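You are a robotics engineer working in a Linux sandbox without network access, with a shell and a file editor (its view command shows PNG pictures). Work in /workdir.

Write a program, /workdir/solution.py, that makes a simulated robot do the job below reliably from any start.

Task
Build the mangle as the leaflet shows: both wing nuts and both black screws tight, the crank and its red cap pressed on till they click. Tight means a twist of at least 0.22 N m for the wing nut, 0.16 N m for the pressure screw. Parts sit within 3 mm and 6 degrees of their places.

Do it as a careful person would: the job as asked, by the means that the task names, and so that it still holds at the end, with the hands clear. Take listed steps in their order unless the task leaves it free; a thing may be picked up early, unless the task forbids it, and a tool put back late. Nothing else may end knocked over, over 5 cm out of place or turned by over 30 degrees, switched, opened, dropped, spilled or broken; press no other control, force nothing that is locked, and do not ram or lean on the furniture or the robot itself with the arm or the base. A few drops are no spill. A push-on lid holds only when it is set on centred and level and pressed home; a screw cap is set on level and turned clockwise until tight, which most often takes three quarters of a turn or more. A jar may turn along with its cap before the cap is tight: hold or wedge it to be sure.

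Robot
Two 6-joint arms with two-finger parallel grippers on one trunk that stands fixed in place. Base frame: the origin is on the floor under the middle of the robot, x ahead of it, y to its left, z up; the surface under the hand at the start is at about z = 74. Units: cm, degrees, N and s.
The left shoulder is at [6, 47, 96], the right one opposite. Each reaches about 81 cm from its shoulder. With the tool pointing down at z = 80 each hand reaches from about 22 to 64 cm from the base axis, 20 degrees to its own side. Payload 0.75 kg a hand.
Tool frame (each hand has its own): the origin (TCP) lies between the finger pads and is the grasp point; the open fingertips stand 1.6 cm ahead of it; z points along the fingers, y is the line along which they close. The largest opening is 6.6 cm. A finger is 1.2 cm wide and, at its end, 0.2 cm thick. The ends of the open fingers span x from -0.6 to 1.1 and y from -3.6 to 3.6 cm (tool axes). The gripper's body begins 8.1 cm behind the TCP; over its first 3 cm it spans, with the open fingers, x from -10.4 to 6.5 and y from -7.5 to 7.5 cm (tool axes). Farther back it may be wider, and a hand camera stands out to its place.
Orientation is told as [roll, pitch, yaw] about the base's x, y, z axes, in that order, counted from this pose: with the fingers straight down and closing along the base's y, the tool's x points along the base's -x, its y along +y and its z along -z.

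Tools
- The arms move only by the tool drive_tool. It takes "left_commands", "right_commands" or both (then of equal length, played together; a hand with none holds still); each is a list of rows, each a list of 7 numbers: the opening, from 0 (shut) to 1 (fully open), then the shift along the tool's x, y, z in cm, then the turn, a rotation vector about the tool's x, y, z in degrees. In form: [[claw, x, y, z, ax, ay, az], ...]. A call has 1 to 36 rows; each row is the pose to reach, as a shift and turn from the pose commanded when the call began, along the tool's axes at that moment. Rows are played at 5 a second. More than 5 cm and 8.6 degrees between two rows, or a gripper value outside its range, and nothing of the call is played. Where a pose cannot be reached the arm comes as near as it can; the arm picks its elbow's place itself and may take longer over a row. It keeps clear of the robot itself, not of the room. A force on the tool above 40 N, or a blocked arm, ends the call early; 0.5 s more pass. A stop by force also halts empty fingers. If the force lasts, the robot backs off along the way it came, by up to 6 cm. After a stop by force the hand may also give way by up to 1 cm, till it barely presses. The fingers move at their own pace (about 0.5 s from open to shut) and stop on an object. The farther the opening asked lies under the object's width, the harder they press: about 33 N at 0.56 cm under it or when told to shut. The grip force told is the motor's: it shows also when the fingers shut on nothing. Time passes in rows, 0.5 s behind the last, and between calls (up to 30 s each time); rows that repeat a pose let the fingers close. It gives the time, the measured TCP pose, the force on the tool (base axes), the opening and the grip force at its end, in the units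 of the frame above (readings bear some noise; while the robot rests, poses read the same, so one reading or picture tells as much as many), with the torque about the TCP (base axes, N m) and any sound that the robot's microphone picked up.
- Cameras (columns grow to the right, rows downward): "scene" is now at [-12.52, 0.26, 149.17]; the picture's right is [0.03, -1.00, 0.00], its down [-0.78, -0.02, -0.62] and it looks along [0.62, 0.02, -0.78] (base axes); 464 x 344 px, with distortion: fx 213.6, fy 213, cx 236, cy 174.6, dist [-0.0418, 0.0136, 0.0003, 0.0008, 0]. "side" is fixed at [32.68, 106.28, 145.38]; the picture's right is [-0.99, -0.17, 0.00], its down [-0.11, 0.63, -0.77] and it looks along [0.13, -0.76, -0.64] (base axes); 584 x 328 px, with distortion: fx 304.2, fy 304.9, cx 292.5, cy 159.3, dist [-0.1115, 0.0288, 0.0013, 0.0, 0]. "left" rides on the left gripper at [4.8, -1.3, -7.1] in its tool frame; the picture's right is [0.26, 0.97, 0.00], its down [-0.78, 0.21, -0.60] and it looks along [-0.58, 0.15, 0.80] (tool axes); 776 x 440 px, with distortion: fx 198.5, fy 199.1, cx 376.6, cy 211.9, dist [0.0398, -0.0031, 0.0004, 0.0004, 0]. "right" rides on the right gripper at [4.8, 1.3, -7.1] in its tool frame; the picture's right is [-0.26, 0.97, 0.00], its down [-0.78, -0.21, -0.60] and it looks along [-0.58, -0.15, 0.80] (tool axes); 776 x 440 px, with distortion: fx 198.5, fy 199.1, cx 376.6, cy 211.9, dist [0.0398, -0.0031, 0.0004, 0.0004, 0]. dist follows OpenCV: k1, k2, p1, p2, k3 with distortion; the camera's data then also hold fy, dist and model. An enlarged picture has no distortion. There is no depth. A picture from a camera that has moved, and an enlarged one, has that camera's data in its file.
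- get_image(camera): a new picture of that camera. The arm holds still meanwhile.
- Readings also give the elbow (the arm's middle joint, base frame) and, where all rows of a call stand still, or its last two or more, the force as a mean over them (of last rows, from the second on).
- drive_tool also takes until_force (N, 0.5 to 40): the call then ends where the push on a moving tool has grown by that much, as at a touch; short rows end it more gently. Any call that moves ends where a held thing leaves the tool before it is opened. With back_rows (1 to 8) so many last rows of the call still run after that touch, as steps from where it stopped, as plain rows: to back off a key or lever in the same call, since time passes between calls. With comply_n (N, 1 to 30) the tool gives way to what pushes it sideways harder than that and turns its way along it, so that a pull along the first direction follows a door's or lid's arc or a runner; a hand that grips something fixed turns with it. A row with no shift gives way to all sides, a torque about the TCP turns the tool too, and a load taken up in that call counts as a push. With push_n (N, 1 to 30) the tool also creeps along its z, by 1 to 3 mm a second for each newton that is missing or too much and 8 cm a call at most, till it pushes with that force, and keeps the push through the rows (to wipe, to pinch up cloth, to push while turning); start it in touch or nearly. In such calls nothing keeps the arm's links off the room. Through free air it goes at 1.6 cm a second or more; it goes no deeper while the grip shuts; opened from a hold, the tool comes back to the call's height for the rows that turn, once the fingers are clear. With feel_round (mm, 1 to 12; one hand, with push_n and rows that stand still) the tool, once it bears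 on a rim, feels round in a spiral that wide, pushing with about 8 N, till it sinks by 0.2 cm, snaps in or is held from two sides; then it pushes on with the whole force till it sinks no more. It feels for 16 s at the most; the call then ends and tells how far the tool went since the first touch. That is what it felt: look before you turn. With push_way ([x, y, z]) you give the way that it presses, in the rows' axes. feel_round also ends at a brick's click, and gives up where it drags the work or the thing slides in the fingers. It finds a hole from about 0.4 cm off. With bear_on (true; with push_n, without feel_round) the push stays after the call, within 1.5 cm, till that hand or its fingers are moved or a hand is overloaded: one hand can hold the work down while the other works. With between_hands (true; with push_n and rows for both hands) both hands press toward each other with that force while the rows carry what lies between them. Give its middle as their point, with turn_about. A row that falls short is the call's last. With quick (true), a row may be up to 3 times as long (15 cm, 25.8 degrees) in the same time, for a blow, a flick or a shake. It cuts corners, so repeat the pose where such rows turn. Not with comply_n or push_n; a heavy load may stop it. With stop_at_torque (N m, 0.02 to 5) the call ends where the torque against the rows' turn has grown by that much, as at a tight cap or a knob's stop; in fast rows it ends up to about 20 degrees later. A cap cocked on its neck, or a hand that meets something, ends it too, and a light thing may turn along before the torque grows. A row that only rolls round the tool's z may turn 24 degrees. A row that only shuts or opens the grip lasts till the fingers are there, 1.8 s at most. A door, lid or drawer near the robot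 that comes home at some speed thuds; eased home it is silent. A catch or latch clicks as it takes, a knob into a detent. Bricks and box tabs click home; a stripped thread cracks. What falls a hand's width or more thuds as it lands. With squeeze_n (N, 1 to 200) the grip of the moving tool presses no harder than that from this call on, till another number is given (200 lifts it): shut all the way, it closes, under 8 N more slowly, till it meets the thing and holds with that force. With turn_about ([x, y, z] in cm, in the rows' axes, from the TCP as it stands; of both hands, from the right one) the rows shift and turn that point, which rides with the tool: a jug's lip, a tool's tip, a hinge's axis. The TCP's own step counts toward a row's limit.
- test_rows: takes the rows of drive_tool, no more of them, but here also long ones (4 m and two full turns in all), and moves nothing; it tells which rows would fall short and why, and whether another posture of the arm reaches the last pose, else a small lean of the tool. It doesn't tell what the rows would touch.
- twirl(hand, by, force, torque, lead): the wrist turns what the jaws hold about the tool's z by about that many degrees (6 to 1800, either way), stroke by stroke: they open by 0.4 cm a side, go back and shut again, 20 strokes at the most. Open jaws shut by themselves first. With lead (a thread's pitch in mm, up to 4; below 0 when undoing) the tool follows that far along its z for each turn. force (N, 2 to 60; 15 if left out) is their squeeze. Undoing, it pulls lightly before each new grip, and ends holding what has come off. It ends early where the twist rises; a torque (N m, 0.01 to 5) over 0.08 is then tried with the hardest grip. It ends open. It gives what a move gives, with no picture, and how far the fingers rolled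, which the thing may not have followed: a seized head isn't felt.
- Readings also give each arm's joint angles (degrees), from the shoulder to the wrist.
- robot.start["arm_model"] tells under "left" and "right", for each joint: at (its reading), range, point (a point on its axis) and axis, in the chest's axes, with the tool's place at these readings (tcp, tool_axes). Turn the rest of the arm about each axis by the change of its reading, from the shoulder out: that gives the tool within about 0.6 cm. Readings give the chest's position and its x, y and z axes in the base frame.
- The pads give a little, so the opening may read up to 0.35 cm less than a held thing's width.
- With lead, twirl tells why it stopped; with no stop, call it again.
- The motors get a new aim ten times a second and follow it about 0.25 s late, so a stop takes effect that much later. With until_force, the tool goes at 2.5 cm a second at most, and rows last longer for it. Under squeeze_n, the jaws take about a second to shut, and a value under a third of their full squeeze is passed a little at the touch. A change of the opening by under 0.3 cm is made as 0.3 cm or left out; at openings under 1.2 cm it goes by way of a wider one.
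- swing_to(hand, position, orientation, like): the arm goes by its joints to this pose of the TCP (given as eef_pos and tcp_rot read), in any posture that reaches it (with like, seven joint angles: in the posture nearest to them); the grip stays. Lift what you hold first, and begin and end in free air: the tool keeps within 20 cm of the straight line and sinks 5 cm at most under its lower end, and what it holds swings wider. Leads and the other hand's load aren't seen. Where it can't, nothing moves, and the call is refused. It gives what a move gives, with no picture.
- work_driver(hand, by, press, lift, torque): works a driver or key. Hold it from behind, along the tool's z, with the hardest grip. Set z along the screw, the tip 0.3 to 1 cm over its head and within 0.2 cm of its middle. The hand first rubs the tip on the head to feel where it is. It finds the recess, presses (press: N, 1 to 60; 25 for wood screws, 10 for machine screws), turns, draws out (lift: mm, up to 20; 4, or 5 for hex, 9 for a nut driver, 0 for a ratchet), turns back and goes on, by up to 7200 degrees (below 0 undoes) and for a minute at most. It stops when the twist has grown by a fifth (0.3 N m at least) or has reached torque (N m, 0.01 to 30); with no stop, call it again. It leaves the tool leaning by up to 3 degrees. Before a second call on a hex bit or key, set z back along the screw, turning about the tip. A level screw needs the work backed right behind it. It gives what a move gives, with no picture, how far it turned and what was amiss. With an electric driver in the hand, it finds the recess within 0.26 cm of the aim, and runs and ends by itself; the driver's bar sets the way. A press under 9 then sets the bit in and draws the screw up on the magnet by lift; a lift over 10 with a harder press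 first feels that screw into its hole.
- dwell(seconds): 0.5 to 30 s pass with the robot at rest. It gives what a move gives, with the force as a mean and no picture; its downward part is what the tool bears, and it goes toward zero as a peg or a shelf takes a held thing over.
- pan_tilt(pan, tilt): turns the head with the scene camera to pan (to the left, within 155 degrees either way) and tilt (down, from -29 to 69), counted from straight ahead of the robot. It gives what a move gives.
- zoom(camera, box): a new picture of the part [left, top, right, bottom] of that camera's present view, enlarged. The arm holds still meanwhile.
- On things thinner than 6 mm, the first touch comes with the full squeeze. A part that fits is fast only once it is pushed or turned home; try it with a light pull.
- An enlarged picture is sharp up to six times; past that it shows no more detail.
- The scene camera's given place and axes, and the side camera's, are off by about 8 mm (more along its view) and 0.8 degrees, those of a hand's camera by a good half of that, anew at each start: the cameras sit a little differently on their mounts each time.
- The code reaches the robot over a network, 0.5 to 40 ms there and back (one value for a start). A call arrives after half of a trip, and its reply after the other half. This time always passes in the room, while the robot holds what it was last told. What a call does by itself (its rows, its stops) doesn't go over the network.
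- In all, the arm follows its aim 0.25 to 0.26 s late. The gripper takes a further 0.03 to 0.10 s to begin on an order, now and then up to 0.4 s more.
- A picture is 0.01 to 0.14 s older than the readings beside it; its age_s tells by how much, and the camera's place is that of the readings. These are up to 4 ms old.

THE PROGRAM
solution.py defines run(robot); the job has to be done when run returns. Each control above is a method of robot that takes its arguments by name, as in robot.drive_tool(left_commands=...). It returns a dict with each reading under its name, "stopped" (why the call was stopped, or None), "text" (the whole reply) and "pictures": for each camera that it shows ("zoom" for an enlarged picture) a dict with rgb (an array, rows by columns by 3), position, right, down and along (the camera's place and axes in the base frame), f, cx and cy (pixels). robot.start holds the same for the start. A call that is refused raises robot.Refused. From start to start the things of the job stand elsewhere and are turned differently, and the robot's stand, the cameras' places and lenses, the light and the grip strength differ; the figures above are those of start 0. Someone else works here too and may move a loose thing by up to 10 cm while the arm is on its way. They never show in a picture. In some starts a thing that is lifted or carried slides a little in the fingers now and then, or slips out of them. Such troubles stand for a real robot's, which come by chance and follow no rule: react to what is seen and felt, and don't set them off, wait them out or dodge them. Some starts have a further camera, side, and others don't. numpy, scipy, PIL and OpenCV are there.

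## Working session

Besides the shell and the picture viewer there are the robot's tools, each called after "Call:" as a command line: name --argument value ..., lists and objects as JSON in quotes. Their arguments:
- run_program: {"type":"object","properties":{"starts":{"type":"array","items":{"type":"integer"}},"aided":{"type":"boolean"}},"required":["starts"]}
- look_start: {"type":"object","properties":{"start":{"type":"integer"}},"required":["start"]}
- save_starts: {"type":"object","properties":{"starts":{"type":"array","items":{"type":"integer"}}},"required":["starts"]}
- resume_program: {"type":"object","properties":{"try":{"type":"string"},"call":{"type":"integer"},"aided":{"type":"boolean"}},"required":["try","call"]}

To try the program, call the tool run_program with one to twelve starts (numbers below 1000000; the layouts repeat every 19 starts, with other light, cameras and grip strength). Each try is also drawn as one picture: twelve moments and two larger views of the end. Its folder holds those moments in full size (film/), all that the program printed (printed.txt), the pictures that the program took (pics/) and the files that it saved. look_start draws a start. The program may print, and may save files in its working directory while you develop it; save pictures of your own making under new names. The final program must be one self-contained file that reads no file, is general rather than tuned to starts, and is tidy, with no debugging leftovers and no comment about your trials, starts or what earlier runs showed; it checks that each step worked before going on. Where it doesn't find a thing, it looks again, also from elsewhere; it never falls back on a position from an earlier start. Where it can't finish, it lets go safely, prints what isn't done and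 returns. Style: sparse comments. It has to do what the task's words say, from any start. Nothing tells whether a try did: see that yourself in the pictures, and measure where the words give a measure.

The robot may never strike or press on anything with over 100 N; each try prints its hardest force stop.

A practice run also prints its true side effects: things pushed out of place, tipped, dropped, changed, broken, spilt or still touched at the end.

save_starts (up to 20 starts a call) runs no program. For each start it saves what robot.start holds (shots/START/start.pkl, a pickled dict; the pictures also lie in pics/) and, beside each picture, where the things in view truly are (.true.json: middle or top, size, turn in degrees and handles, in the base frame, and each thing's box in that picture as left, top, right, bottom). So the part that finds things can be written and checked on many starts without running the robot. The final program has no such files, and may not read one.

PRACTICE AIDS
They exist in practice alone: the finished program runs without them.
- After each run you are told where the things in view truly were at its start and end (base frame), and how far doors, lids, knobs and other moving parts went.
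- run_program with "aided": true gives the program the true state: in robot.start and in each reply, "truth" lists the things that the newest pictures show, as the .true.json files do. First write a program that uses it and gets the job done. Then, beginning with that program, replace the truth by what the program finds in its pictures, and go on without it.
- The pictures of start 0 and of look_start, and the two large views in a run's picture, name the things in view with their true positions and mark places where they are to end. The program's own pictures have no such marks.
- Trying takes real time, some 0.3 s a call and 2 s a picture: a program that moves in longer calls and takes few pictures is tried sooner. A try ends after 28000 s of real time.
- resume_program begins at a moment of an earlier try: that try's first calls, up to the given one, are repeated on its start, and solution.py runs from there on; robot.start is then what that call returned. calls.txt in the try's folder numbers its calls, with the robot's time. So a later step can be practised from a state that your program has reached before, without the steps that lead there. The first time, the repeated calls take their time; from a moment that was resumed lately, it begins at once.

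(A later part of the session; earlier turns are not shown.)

```bash
cd /workdir/dev; wc -l *.py; cat job.py
```

```text
    43 an.py
   342 arm.py
    12 build.py
    13 cage.py
    24 dl.py
    26 drive.py
    43 droptest.py
    45 e1.py
     4 ed.py
    87 ex.py
    12 exp.py
    13 fliptest.py
   163 geo.py
   717 hands.py
   106 harness.py
   639 job.py
   307 job_old.py
    18 manual.py
    17 mosaic.py
     9 off.py
    73 pfit.py
    12 plot.py
    27 rests.py
   194 shapes.py
    18 sheet.py
     5 show.py
    17 slips.py
    22 t1.py
    34 t10.py
    32 t11.py
    55 t12.py
    30 t13.py
    18 t14.py
    47 t15.py
    15 t16.py
    30 t17.py
    15 t18.py
    13 t19.py
    16 t2.py
    11 t20.py
    18 t21.py
    45 t22.py
     9 t23.py
     8 t24.py
    19 t25.py
    10 t26.py
    10 t27.py
    58 t3.py
    10 t30.py
     9 t4.py
    18 t40.py
    12 t41.py
     8 t42.py
    14 t43.py
    27 t44.py
    12 t45.py
     4 t46.py
    12 t47.py
    12 t48.py
     4 t49.py
    13 t5.py
    16 t50.py
    17 t51.py
    17 t52.py
     6 t53.py
    15 t54.py
     8 t55.py
    24 t6.py
    19 t60.py
     8 t61.py
    15 t62.py
    38 t7.py
    10 t8.py
    11 t9.py
    13 tows.py
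    21 truth.py
   433 vis.py
   239 walk.py
   352 world.py
  4918 total
from walk import *

# ---------------------------------------------------------------- putting a thing in

SIDES = (-1, 1)
PRESS_Z, RED_Z, SPRING_Z, BUTTON_Z, BAR_TOP, COLLAR_X = 10.4, 10.04, 12.24, 14.38, POST_TOP + BAR, 12.23
SCREW_LOOSE, SCREW_TIGHT, PITCH = 16.5, 16.0, 0.125

# stroke, opening between strokes, the twist that is tight, the turns till then, height of the fingertips
WINDINGS = {'wing nut': (180, 4.2, 0.22, 6.1, 0.5), 'screw': (240, 4.4, 0.16, 4.0, KNOB_Z + 0.1)}


@dataclass
class Seat:
    """Where a thing goes in the frame. Along the way out: where it can first catch, where it is clear of all, and
    how far it may fall. Across that way: the play to search in, and the points of the thing that have to be true.
    Where the thing would hide its seat, that is looked at from aside (toward the camera, back, up, and rolled)."""
    T: np.ndarray
    entry: float
    hover: float
    drop: float = 0.0
    play: tuple = (0.65, 0.65)
    points: tuple = ((0, 0, 0),)
    level: bool = False
    aside: tuple = None
    bite: float = 0.9


PAN_SEAT = Seat(shift(0, 0, FLOOR), 0.6, 3.0)


class Fitter(Walker):
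    def loose(self, name):
        """The nearest thing of a kind that is not yet built in."""
        things = [t for t in self.world.all(name) if not t.within(self.world.frame)]
        if not things:
            raise Trouble(f'no {name} to be found')
        return min(things, key=lambda t: np.linalg.norm(t.T[:3, 3] - self.left.chain.base))

    def axes(self, seat):
        """The two directions across a seat's way out, and that way itself, in the base frame."""
        return self.world.frame.T[:3, [1, 2, 0] if seat.level else [0, 1, 2]].T

    def hovering(self, goal, seat):
        (ahead, y, z, roll), R = seat.aside or (0, 0, 0, 0), self.world.frame.T[:3, :3]
        place = goal[:3, 3] + seat.hover * self.axes(seat)[2] + R @ (0, y, z)
        return pose(place, rot(roll * R[:, 0]) @ goal[:3, :3]) @ shift(ahead, 0, 0)

    def seatings(self, thing, seat):
        """The grasps with which a thing can be put in: value, grasp, the thing's turn on its seat, the height to let go at."""
        arm, frame, out = self.fitter(thing), self.world.frame, self.axes(seat)[2]
        cloud = self.world.cloud([thing])
        found, known = [], {}
        for G in grasps(thing.name):
            period, opening = thing.kind.period, min(span(thing.name, G) + 0.6, OPEN)
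            spins = np.arange(0, 360, period) if period else np.array([0, 180]) - yaw_of(G[:, 1:])
            for spin in spins:
                goal = frame.T @ seat.T @ turn(0, 0, spin) @ G
                key = (np.round(goal, 2) + 0.0).tobytes()
                if key not in known:
                    known[key] = None
                    qs = [arm.solve(T, slack=0.5) for T in (goal, self.hovering(goal, seat))]
                    if all(q is not None and abs(q[4]) > 12 for q in qs):
                        rooms = ((h, arm.room(raised(goal, h, out), cloud, opening)) for h in np.arange(0, seat.drop + 0.01, 0.2))
                        known[key] = next(((-0.6 * h + 0.3 * min(r[0], 1.5) - (qs[0][5] / 140) ** 2, h) for h, r in rooms
                                           if r[0] > 0.4 and r[1] > 0.08), None)
                if known[key]:
                    found.append((known[key][0], G, spin, known[key][1]))
        return found

    def fetch(self, thing, seat, rehearse=False):
        """Takes a thing in a way that suits its seat; gives the seat for this grasp, or None if the grasp failed."""
        arm, seatings = self.fitter(thing), self.seatings(thing, seat)
        if not seatings:
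            raise Trouble(f'no way to put in the {thing.name}')
        best = max(s[0] for s in seatings)
        seatings = [s for s in seatings if s[0] > best - 2.0]
        takes = self.bring(thing, list({id(s[1]): s[1] for s in seatings}.values()))
        _, G, opening, spin, height = max(((value + s[0], G, opening, *s[2:]) for value, G, opening in takes
                                           for s in seatings if s[1] is G), key=lambda option: option[0])
        seat = replace(seat, T=seat.T @ turn(0, 0, spin), drop=height)
        self.log(f'fetch {thing.name} lean {angle(G[:3, 2], -EZ):.0f} height {height:.1f}')  #DBG
        if rehearse:
            self.use(arm)
            arm.travel(self.hovering(self.world.frame.T @ seat.T @ G, seat), 4.0)
            self.locate(arm)
        return seat if self.take(arm, thing, G, opening) else None

    def aim(self, thing, T):
        """The tool's pose that has a held thing at a place in the frame."""
        return self.world.frame.T @ T @ inv(thing.seat)

    def sight_in(self, arm, thing):
        """Finds the frame and the held thing in the hand's pictures."""
        sight = self.recall(arm) if thing.name == 'pan' else self.locate(arm)
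        self.holds(arm, thing, sight if thing.kind.size > 5 else None)

    def height(self, arm, goal, out=EZ):
        return (arm.T - goal)[:3, 3] @ out

    def work_in(self, arm, goal, seat):
        """Feeds a thing in by short steps, and rubs it round wherever it is held up. True once it is past its entry."""
        a, b, out = self.axes(seat)
        sizes, aim = [1.0, 1.3], seat.entry - 0.3
        for _ in range(12):
            arm.line(raised(goal, aim, out), 0.25, False)
            height = self.height(arm, goal, out)
            self.log(f'  feed {aim - seat.entry:.2f} {self.axes(seat) @ (arm.T - raised(goal, seat.entry, out))[:3, 3]} {gap(arm.T, goal)[1]:.1f} f {self.axes(seat) @ arm.force}')  #DBG
            if height >= seat.entry - seat.bite and height > aim + (0.17 if arm.force @ out > 4 else 0.33):
                if not sizes:
                    return False
                size = sizes.pop(0)
                arm.rub(raised(goal, aim, out), size * seat.play[0] * a, size * seat.play[1] * b)
                height = self.height(arm, goal, out)
                self.log(f'  rubbed {self.axes(seat) @ (arm.T - raised(goal, seat.entry, out))[:3, 3]} {gap(arm.T, goal)[1]:.1f} f {self.axes(seat) @ arm.force}')  #DBG
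            if height < seat.entry - seat.bite:
                return True
            aim = min(height, seat.entry + 0.1) - 0.4
        return False

    def find_shaft(self, arm):
        """Where the end of the drive roller's shaft is across the frame."""
        frame, roller, end = self.world.frame, self.world.all('drive roller')[0], (15.0, 0, 0)
        sight = arm.look(apply(roller.T, end), 2.0)
        fit = self.world.track(sight, roller, spread(0.1, 0.15, 0.15, 0.02, 0.02, 0.02), 0.25)
        found = apply(inv(frame.T) @ sight.camera @ fit.T, end)
        self.log(f'shaft {fit.score:.2f} n {fit.count} {found}', sight, [roller], fit)  #DBG
        return found[1:] if fit.score > 0.3 else (0, DRIVE_Z)

    def suits(self, arm, thing, seat):
        """Whether a thing can be put in as it now sits in the hand."""
        if (gap(inv(thing.seat), thing.grasp) < np.array([0.5, 7])).all():
            return True
        goal, out = self.aim(thing, seat.T), self.axes(seat)[2]
        room = arm.room(raised(goal, seat.drop, out), self.world.cloud([thing]), min(arm.opening + 0.6, OPEN))
        return room[0] > 0.3 and room[1] > 0.03 and all(arm.solve(raised(goal, h, out), slack=0.4) is not None for h in (0, seat.hover))

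    def thread(self, arm, thing, seat):
        """Brings a held thing to its seat, lines it up and works it in past its entry; gives the tool's goal or None."""
        out = self.axes(seat)[2]
        arm.travel(self.hovering(self.aim(thing, seat.T), seat))
        self.sight_in(arm, thing)
        if seat.level:
            seat.T[1:3, 3] = self.find_shaft(arm)
        for attempt, hop in enumerate((0, 0.2, -0.2, 0.4, -0.4)):
            if not self.suits(arm, thing, seat):
                return None
            if seat.aside and not attempt:
                arm.line(raised(self.aim(thing, seat.T), seat.entry + 2.2, out))
            arm.line(raised(self.aim(thing, seat.T), seat.entry + 0.7, out), 1.0)
            (self.holds if seat.aside else self.sight_in)(arm, thing)
            goal = self.aim(thing, seat.T)
            goal = raised(goal, hop, np.cross(goal[:3, 1], out))
            arm.settle(raised(goal, seat.entry + 0.3, out), 0.07, apply(thing.seat, seat.points), 4, out)
            self.log(f'  settle {arm.misses}')  #DBG
            self.truth(arm, thing)  #DBG
            if self.work_in(arm, goal, seat):
                self.truth(arm, thing)  #DBG
                return goal
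        arm.line(raised(goal, seat.entry + 1.5, out))
        return None

    def lower(self, arm, goal, end, out=EZ):
        """Moves the tool in to a distance from a goal, in stages, as long as nothing holds it up."""
        start = self.height(arm, goal, out)
        for height in np.linspace(start, end, math.ceil(max(start - end, 0) / 1.5) + 1)[1:]:
            arm.line(raised(goal, height, out), 0.4, False)
            self.log(f'  lower {height:.2f} {self.world.frame.T[:3, :3].T @ (arm.T - raised(goal, height, out))[:3, 3]} f {arm.force}')  #DBG
            if self.height(arm, goal, out) > height + 0.6:
                break

    def release(self, arm, thing, T, lift=None):
        """Lets go of a thing that belongs at T in the frame, and draws the hand up or back."""
        arm.relax()
        arm.grip(min(span(thing.name, inv(thing.seat)) + 0.7, OPEN))
        thing.attach(self.world.frame, T)
        arm.line(backed(arm.T, 4) if lift is None else self.above(arm, arm.T, lift))

    def seated(self, arm, thing, seat, turns=(0,), within=0.65):
        """Checks in pictures that a thing sits at its seat; where it does not, finds how it lies."""
        T, out = thing.seat, EX if seat.level else EZ
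        period = thing.kind.period if len(turns) > 1 else 0
        perches = [pose(h * out) @ T for h in np.linspace(0, seat.entry, 2 + int(seat.entry / 1.5))]
        for guesses in ([T @ turn(0, 0, a) for a in turns[1:]], [P @ turn(0, 0, a) for P in perches for a in turns]):
            score = self.inspect(arm, thing, guesses)
            found = thing.seat @ turn(0, 0, yaw_of(inv(thing.seat) @ T) if period or not thing.kind.period else 0)
            off = np.abs(apply(found, thing.shape.vertices) - apply(T, thing.shape.vertices)).max()
            self.truth(arm, thing)  #DBG
            self.stack(arm)  #DBG
            self.log(f'seated {thing.name} {score:.2f} off {off:.2f}')  #DBG
            if score > (0.3 if len(guesses) >= len(turns) else 0.38) and off < within:
                thing.seat = pose(T[:3, 3], thing.seat[:3, :3]) if period else T
                return True
            if len(guesses) < len(turns):
                thing.seat = T
                if 'roller' in thing.name:
                    self.face(arm, thing.T[:3, 3], 26, 40, bearing=yaw_of(self.world.frame.T) + 90)
        if score > 0.3 or self.recover(thing):
            return False
        print(f'The {thing.name} is hard to see at its seat, and lies nowhere else.')
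        thing.attach(self.world.frame, T)
        return True

    def fit(self, name, seat, finish, adjust=None):
        """Takes a thing of a kind, works it into its seat and finishes there; begins anew where a step fails."""
        thing, plan = self.loose(name), None
        arm = self.fitter(thing)

        def action():
            nonlocal plan
            if plan is None or not thing.carried_by(arm):
                plan = self.fetch(thing, seat, seat.aside and name != 'cap')
                if plan is None:
                    return False
                plan = adjust(thing, plan) if adjust else plan
            try:
                goal = None
                with suppress(Barred):
                    goal = self.thread(arm, thing, plan)
                if goal is not None:
                    return finish(arm, thing, plan, goal)
            except Lost as lost:
                if lost.args or thing.host is not arm or gap(arm.trail @ thing.seat, self.world.frame.T @ plan.T)[0] > plan.hover + 1:
                    raise
                self.release(arm, thing, plan.T)
                return self.seated(arm, thing, plan) and name not in ('wing nut', 'crank', 'cap')
            self.put_back(arm, thing)
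            return False
        self.persist(thing, action, 'put in')

    def let_down(self, arm, thing, seat, goal):
        self.lower(arm, goal, seat.drop or -0.1)
        if self.height(arm, goal) > seat.drop + 0.8:
            arm.line(raised(goal, seat.hover))
            return False
        self.release(arm, thing, seat.T, max(seat.hover - seat.drop - 2, 3))
        if seat.aside:
            arm.line(self.hovering(goal, replace(seat, hover=seat.hover + 2)))
        return self.seated(arm, thing, seat)

    def press(self, arm, goal, out, most):
        """Pushes toward a goal, harder and harder, till it clicks."""
        with suppress(Bump):
            for force in range(6, most + 1, 3):
                if arm.clicks or self.height(arm, goal, out) < -0.7:
                    break
                arm.push(raised(goal, self.height(arm, goal, out) - 0.1, out), -out, force)
                self.log(f'  push {force} {self.world.frame.T[:3, :3].T @ (arm.T - goal)[:3, 3]} {gap(arm.T, goal)[1]:.1f} f {self.world.frame.T[:3, :3].T @ arm.force}')  #DBG
        arm.push(arm.T, -out, 0)

    def press_home(self, arm, thing, seat, goal):
        """Presses a thing on the shaft; where the pads would slip first, the fingertips press on its face."""
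        out, arm.clicks = self.axes(seat)[2], 0
        face, narrow = (HUB, 1.7) if thing.name == 'crank' else (thing.kind.high[2], 0.0)
        tips = raised(goal, face - apply(inv(thing.seat), FINGERS[0].vertices)[:, 2].min(), out)
        self.lower(arm, goal, 0.3, out)
< truncated lines 338-434 >
...self, arm, thing):  #DBG
        items = arm.reply.get('truth', [])  #DBG
        if items:  #DBG
            mid = apply(thing.T, (thing.kind.low + thing.kind.high) / 2) + (self.world.frame.T[:3, 3] * (-1, -1, 0))  #DBG
            frame = [x['centre'] for x in items if 'frame' in x['name']]  #DBG
            for x in items:  #DBG
                off = np.array(x['centre']) - np.array(frame[0]) * (1, 1, 0) - mid if frame else np.ones(3) * 9  #DBG
                if np.linalg.norm(off) < 1.5 and abs(max(x['size']) - max(thing.kind.high - thing.kind.low)) < 0.4:  #DBG
                    self.log(f'     truth {x["name"]} off {self.world.frame.T[:3, :3].T @ off} yaw {x["yaw"]} tilt {x["tilt"]}')  #DBG


# ---------------------------------------------------------------- the leaflet's steps

class Job(Fitter):
    def prepare(self):
        frame, bar, pan = self.world.frame, self.loose('top bar'), self.loose('pan')
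        ahead = state_of(frame.T) - (max(frame.T[0, 3] - 35, 0), 0, 0)
        self.park(bar, ahead)
        if not self.seatings(pan, PAN_SEAT):
            self.bring(pan, grasps('pan'))
            self.park(pan, ahead)
            self.walk_frame()

    def put_pan(self):
        """The pan goes in by one corner first, which finds the corner of the rim."""
        arm, frame, pan, plan = self.left, self.world.frame, self.loose('pan'), None

        def action():
            nonlocal plan
            if plan is None or not pan.carried_by(arm):
                plan = self.fetch(pan, PAN_SEAT, rehearse=True)
                if plan is None:
                    return False
            arm.travel(self.aim(pan, shift(0, -14, 3) @ plan.T))
            self.sight_in(arm, pan)
            k = np.sign((plan.T @ inv(pan.seat))[0, 2])
            corner = shift(k * 8.5, -5, FLOOR)

            def at(inward, height, tilt):
                lean = corner @ turn(4.5 * tilt, 3.2 * k * tilt, 0) @ inv(corner)
                return self.aim(pan, shift(-k * inward, inward, height) @ lean @ plan.T)
            arm.trace([shift(*-y * frame.T[:3, 1]) @ at(0.45, 1.8, 1) for y in np.linspace(13, 0, 7)])
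            self.sight_in(arm, pan)
            arm.settle(at(0.45, 0.9, 1), 0.15, tries=2)
            for step in ((0.45, 0.0, 1), (-0.5, 0.0, 1), (-0.5, -0.1, 0)):
                arm.trace([blend(arm.T, at(*step), s) for s in (0.25, 0.5, 0.75, 1)], False)
                self.log(f'  pan {step} {frame.T[:3, :3].T @ (arm.T - at(0, 0, step[2]))[:3, 3]} f {arm.force}')  #DBG
            self.release(arm, pan, plan.T, 4.0)
            done = self.seated(arm, pan, plan)
            arm.line(shift(*-12 * frame.T[:3, 1]) @ arm.T)
            return done
        self.persist(pan, action, 'put in')

    def put_pair(self, name, z, *args, **options):
        for k in SIDES:
            self.fit(name, Seat(shift(k * WALL_X, 0, z), *args, **options), self.let_down)

    def put_brass(self):
        self.put_pair('brass bearing', SLOT_FOOT, POST_TOP - SLOT_FOOT, 16.0, 6.0, (0.65, 0.2))

    def put_rollers(self):
        def finish(arm, roller, seat, goal):
            """The drive roller is left at the stop against which the crank will press it."""
            self.lower(arm, goal, 0.1)
            goal = pose(-0.3 * self.axes(seat)[0]) @ goal
            arm.line(raised(goal, 0.1), 0.15, False)
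            return self.let_down(arm, roller, replace(seat, T=shift(-0.3, 0, 0) @ seat.T), goal)
        self.fit('drive roller', Seat(shift(0.07, 0, DRIVE_Z), 1.3, 15.5, play=(0.65, 0.1)), finish)
        self.fit('blue roller', Seat(shift(0, 0, PRESS_Z), 2.5, 11.5, play=(0.3, 0.5)), self.let_down)

    def put_red(self):
        self.put_pair('red bearing', RED_Z, POST_TOP - RED_Z, 10.6, 2.4, (0.65, 0.2))

    def put_springs(self):
        self.put_pair('spring', SPRING_Z, 1.2, 8.4, 0.6, (0.45, 0.45), bite=0.55)

    def put_buttons(self):
        self.put_pair('button', BUTTON_Z, 0.72, 6.3, 0.4, (0.45, 0.45), bite=0.4)

    def put_bar(self):
        frame, studs = self.world.frame, [(k * WALL_X, k * STUD_Y, 0) for k in SIDES]

        def finish(arm, bar, seat, goal):
            """The bar is swung a little on its way down, in case one end is still on top of its stud."""
            heights = np.linspace(self.height(arm, goal), seat.entry - 1.4, 25)
            arm.trace([raised(goal, h) @ turn(0, 0, 2 * math.sin(n * math.pi / 4)) for n, h in enumerate(heights)], False)
            self.truth(arm, bar)  #DBG
            return self.let_down(arm, bar, seat, goal)
        self.fit('top bar', Seat(shift(0, 0, POST_TOP), STUD_TOP - POST_TOP, 6.0, points=studs, aside=(7, -6.5, 0, 0), bite=0.45), finish)
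        frame.shape, frame.merged = TOPPED_FRAME, self.world.all('top bar')

    def put_nuts(self):
        frame = self.world.frame

        def adjust(nut, seat):
            yaw = yaw_of(inv(frame.T) @ self.rolled(self.aim(nut, seat.T), -90) @ nut.seat)
            return replace(seat, T=flat(*seat.T[:3, 3], yaw))

        def finish(arm, nut, seat, goal):
            arm.line(raised(goal, 0.45), 0.25, False)
            self.tighten(nut, seat.T[:3, 3])
            return True
        for k in SIDES:
            self.fit('wing nut', Seat(shift(k * WALL_X, k * STUD_Y, BAR_TOP), STUD_TOP - BAR_TOP, 5.0, play=(0.45, 0.45), bite=0.7), finish, adjust)

    def plan_carry(self, screw, holes):
        """The arm, the grasp and the seat for standing a screw in the first of some holes that can be reached, or None."""
        frame, cloud = self.world.frame, self.world.cloud([screw])
        if screw.T[2, 2] > 0.99:
            candidates = [G for lean in LEANS + (54, 62) for G in shifting_grasps('screw', screw.T, lean)]
        else:
            candidates = turning_grasps('screw', screw.T, [0])
        every = [(value, arm, G, opening) for arm in (self.left, self.right) for value, G, opening in self.options(arm, screw, candidates)
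                 if arm.solve(raised(screw.T @ G, 4), slack=0.8) is not None
                 and (not screw.within(frame) or arm.solve(undoing(screw.T, screw.T @ G)[-1], arm.solve(screw.T @ G), 3) is not None)]
        for hole in holes:
            found = []
            for value, arm, G, opening in every:
                for spin in range(0, 360, 20):
                    T = hole @ turn(0, 0, spin)
                    there = self.rate(arm, frame.T @ T @ G, cloud, opening, hover=4.0)
                    if there is not None and arm.solve(raised(frame.T @ T @ G, 4.5), slack=1) is not None:
                        found.append((value + there + (arm is self.left), arm, G, opening, T))
            if found:
                return max(found, key=lambda f: f[0])[1:]
        return None

    def stand_screw(self, screw, holes):
        """Leaves a screw standing in the first of some holes; it goes by way of another, or of the table, if no arm reaches that far."""
        arm, T = None, None

        def action():
            nonlocal arm, T
            if arm is None or not screw.carried_by(arm):
                plan = self.plan_carry(screw, holes)
                if plan is None:
                    self.shift_thing(screw, lambda place: self.options(self.left, screw, turning_grasps('screw', place, [0]), place, True))
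                    return False
                arm, G, opening, T = plan
                self.log(f'carry by {arm.side} lean {angle(G[:3, 2], -EZ):.0f} to {T[:3, 3]}')  #DBG
                if not self.take(arm, screw, G, opening):
                    return False
            seat = Seat(T, BAR_TOP - SCREW_LOOSE, 4.2, play=(0.45, 0.45), bite=0.7)
            goal = self.thread(arm, screw, seat)
            if goal is None:
                if not self.suits(arm, screw, seat):
                    self.put_back(arm, screw)
                return False
            self.lower(arm, goal, -0.1)
            self.release(arm, screw, T, 3.0)
            return self.seated(arm, screw, seat, (0, -20, 20)) and gap(T, holes[0])[0] < 1
        self.persist(screw, action, 'put in')

    def put_screws(self):
        holes = [shift(k * WALL_X, 0, SCREW_LOOSE) for k in SIDES]
        for n in range(2):
            screw = self.loose('screw')
            self.stand_screw(screw, holes[n:])
            self.tighten(screw, np.r_[screw.seat[:2, 3], SCREW_TIGHT])

    def put_boards(self):
        """A board is set on its pins with the tongue raised, so that the hand keeps clear of the rollers and the bar."""
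        for k in (1, -1):
            T, holes = flat(0, k * BRACKET_PIN_Y, BRACKET_TOP, 90 + 90 * k), [(j * WALL_X, 0, 0) for j in SIDES]

            def finish(arm, board, seat, goal):
                self.holds(arm, board)  #DBG
                self.release(arm, board, T)
                arm.line(self.hovering(goal, replace(seat, hover=7.0)))
                return self.seated(arm, board, seat)
            self.fit('board', Seat(T @ shift(0, 0, 0.7) @ turn(16, 0, 0), 0.85, 4.0, 0.4, (0.9, 0.45), holes, aside=(0, 3.2 * k, 0.5, 14 * (k > 0)), bite=0.55), finish)

    def put_crank(self):
        self.fit('crank', Seat(shift(COLLAR_X, 0, DRIVE_Z) @ turn(0, 90, 0), 3.1, 6.5, play=(0.5, 0.6), level=True, aside=(0, 2, 1.5, 0)), self.press_home)

    def put_cap(self):
        T = shift(COLLAR_X + HUB, 0, DRIVE_Z) @ turn(0, 90, 0) @ turn(0, 0, 90)
        self.fit('cap', Seat(T, 1.45, 5.0, play=(0.5, 0.6), level=True, aside=(0, 0, 2.5, 0), bite=0.7), self.press_home)

    def button_offset(self, k):
        """How far a button is off the middle between its posts, as seen from the side."""
        arm, frame = self.left if k < 0 else self.right, self.world.frame
        button = max(self.world.all('button'), key=lambda b: k * b.seat[0, 3])
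        button.seat, at = shift(k * WALL_X, 0, BUTTON_Z - 0.1), apply(frame.T, (k * WALL_X, 0, 14))
        self.face(arm, at, 15, 60, bearing=yaw_of(frame.T) + 90 * (k + 1))
        self.locate(arm)
        sight = arm.look(at, 3.5)
        fit = self.world.track(sight, button, spread(0.1, 0.3, 0.06, 3, 1.5, 0.1), 0.45)
        offset = apply(inv(frame.T) @ sight.camera @ fit.T, (0, 0, 0.75))[1]
        self.log(f'button {k} {fit.score:.2f} n {fit.count} {offset:.2f} {rotvec(inv(frame.T) @ sight.camera @ fit.T)}', sight, [button], fit)  #DBG
        self.stack(arm)  #DBG
        return offset

    def cage_roller(self, y):
        """Closes the fingers lightly round the blue roller, astride the bar, with their middle at a place across the frame."""
        arm, frame, cage = self.left, self.world.frame, grasp(0, y, PRESS_Z + 0.55, 0, 4)
        self.use(arm)
        arm.travel(raised(frame.T @ cage, 9.5), 5.0)
        self.locate(arm)
        goal = frame.T @ cage
        arm.line(raised(goal, 1.0))
        for _ in range(5):
            arm.line(goal)
            arm.send([arm.command])
            if (np.abs((inv(goal) @ arm.T)[:3, 3]) < (0.4, 0.04, 0.25)).all():
                break
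        arm.grip(0, 4)
        self.log(f'caged {y:.2f} {_} {rotvec(arm.T @ inv(goal))[2]:.1f} {frame.T[:3, :3].T @ (arm.T - goal)[:3, 3]} o {arm.opening} {arm.reply["left_finger_force"]}')  #DBG
        arm.grip(5.0)
        arm.line(raised(goal, 9.5))

    def level_bearing(self, k):
        """Presses two fingertips on the ledge that a red bearing makes outside its wall."""
        frame, opening = self.world.frame, 3.2
        cloud = self.world.cloud([t for t in self.world.things if t.name in IN_SLOTS])
        presses = [upright(k * (WALL_X + 0.7), 0, SPRING_Z + 0.2, 90 + 90 * k, lean) @ shift(0.15, 0, -TIP) for lean in (30, 38, 46)]
        ways = [(self.rate(arm, backed(frame.T @ P, 2), cloud, opening), arm, P) for arm in (self.left, self.right) for P in presses]
        ways = [way for way in ways if way[0] is not None]
        if not ways:
            raise Barred
        _, arm, P = max(ways, key=lambda way: way[0])
        self.use(arm)
        arm.travel(backed(frame.T @ P, 7), 4.6)
        self.locate(arm)
        goal, arm.claw = frame.T @ P, opening / OPEN
        arm.line(backed(raised(goal, 0.6), 1.5))
        arm.settle(backed(raised(goal, 0.6), 0.5), 0.1, tries=3)
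        arm.line(raised(goal, 0.6), 0.25, False)
        arm.line(raised(goal, -0.1), 0.25, False)
        for force in (3, 7):
            arm.push(raised(goal, self.height(arm, goal) - 0.05), -EZ, force)
            self.log(f'caged {k} {arm.side} {force} {frame.T[:3, :3].T @ (arm.T - goal)[:3, 3]} f {arm.force}')  #DBG
        arm.line(backed(raised(goal, 0.6), 1.0), 0.5, False)
        arm.line(backed(goal, 7))

    def right_springs(self):
        """The blue roller tends to lie off the crest of the other, and so to lever its springs against the posts."""
        aim, pressed = 0.0, False
        for attempt in range(14):
            offsets = np.array([self.button_offset(k) for k in SIDES])
            worst = np.abs(offsets).argmax()
            side = np.sign(offsets[worst])
            if abs(offsets[worst]) < (0.21 if attempt < 8 else 0.26):
                return
            pressed = side * offsets[1 - worst] < (-0.15 if pressed else 0.2)
            try:
                if pressed:
                    self.level_bearing(SIDES[worst])
                else:
                    aim = side * (min(side * aim + 0.07, 0.4) if side * aim > 0 else 0.15)
                    self.cage_roller(aim)
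            except (Bump, Barred):
                self.back_off()
        raise Trouble('the springs still lean')

    def withdraw(self):
        """Sets down what a hand still holds, and takes the hands out of the way."""
        for arm in sorted((self.left, self.right), key=lambda a: a is not self.busy):
            with suppress(Exception):
                for thing in [t for t in self.world.things if t.host is arm]:
                    self.put_back(arm, thing)
            with suppress(Exception):
                if arm.reply[arm.side + '_finger_force'] > 3:
                    arm.grip(arm.opening + 1.0)
                    arm.line(backed(arm.T, 3))
            with suppress(Exception):
                self.stand_aside(arm)


STEPS = (('survey', 'finding the parts'), ('prepare', 'making room'), ('put_pan', 'drip pan'),
         ('walk_frame', 'bringing the frame within reach'), ('put_brass', 'brass bearings'), ('put_rollers', 'rollers'),
         ('put_red', 'red bearings'), ('put_springs', 'springs'), ('put_buttons', 'buttons'), ('put_bar', 'top bar'),
         ('put_nuts', 'wing nuts'), ('put_screws', 'pressure screws'), ('put_boards', 'feed boards'),
         ('put_crank', 'crank'), ('put_cap', 'red cap'), ('right_springs', 'setting the springs upright'))


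def run(robot):
    job = Job(robot)
    for n, (step, _) in enumerate(STEPS):
        try:
            getattr(job, step)()
        except Exception as trouble:
            print(f'Stopped ({trouble!r}). Not done: ' + ', '.join(what for _, what in STEPS[n:]) + '.')
            break
    else:
        print('The mangle is built.')
    job.withdraw()
```

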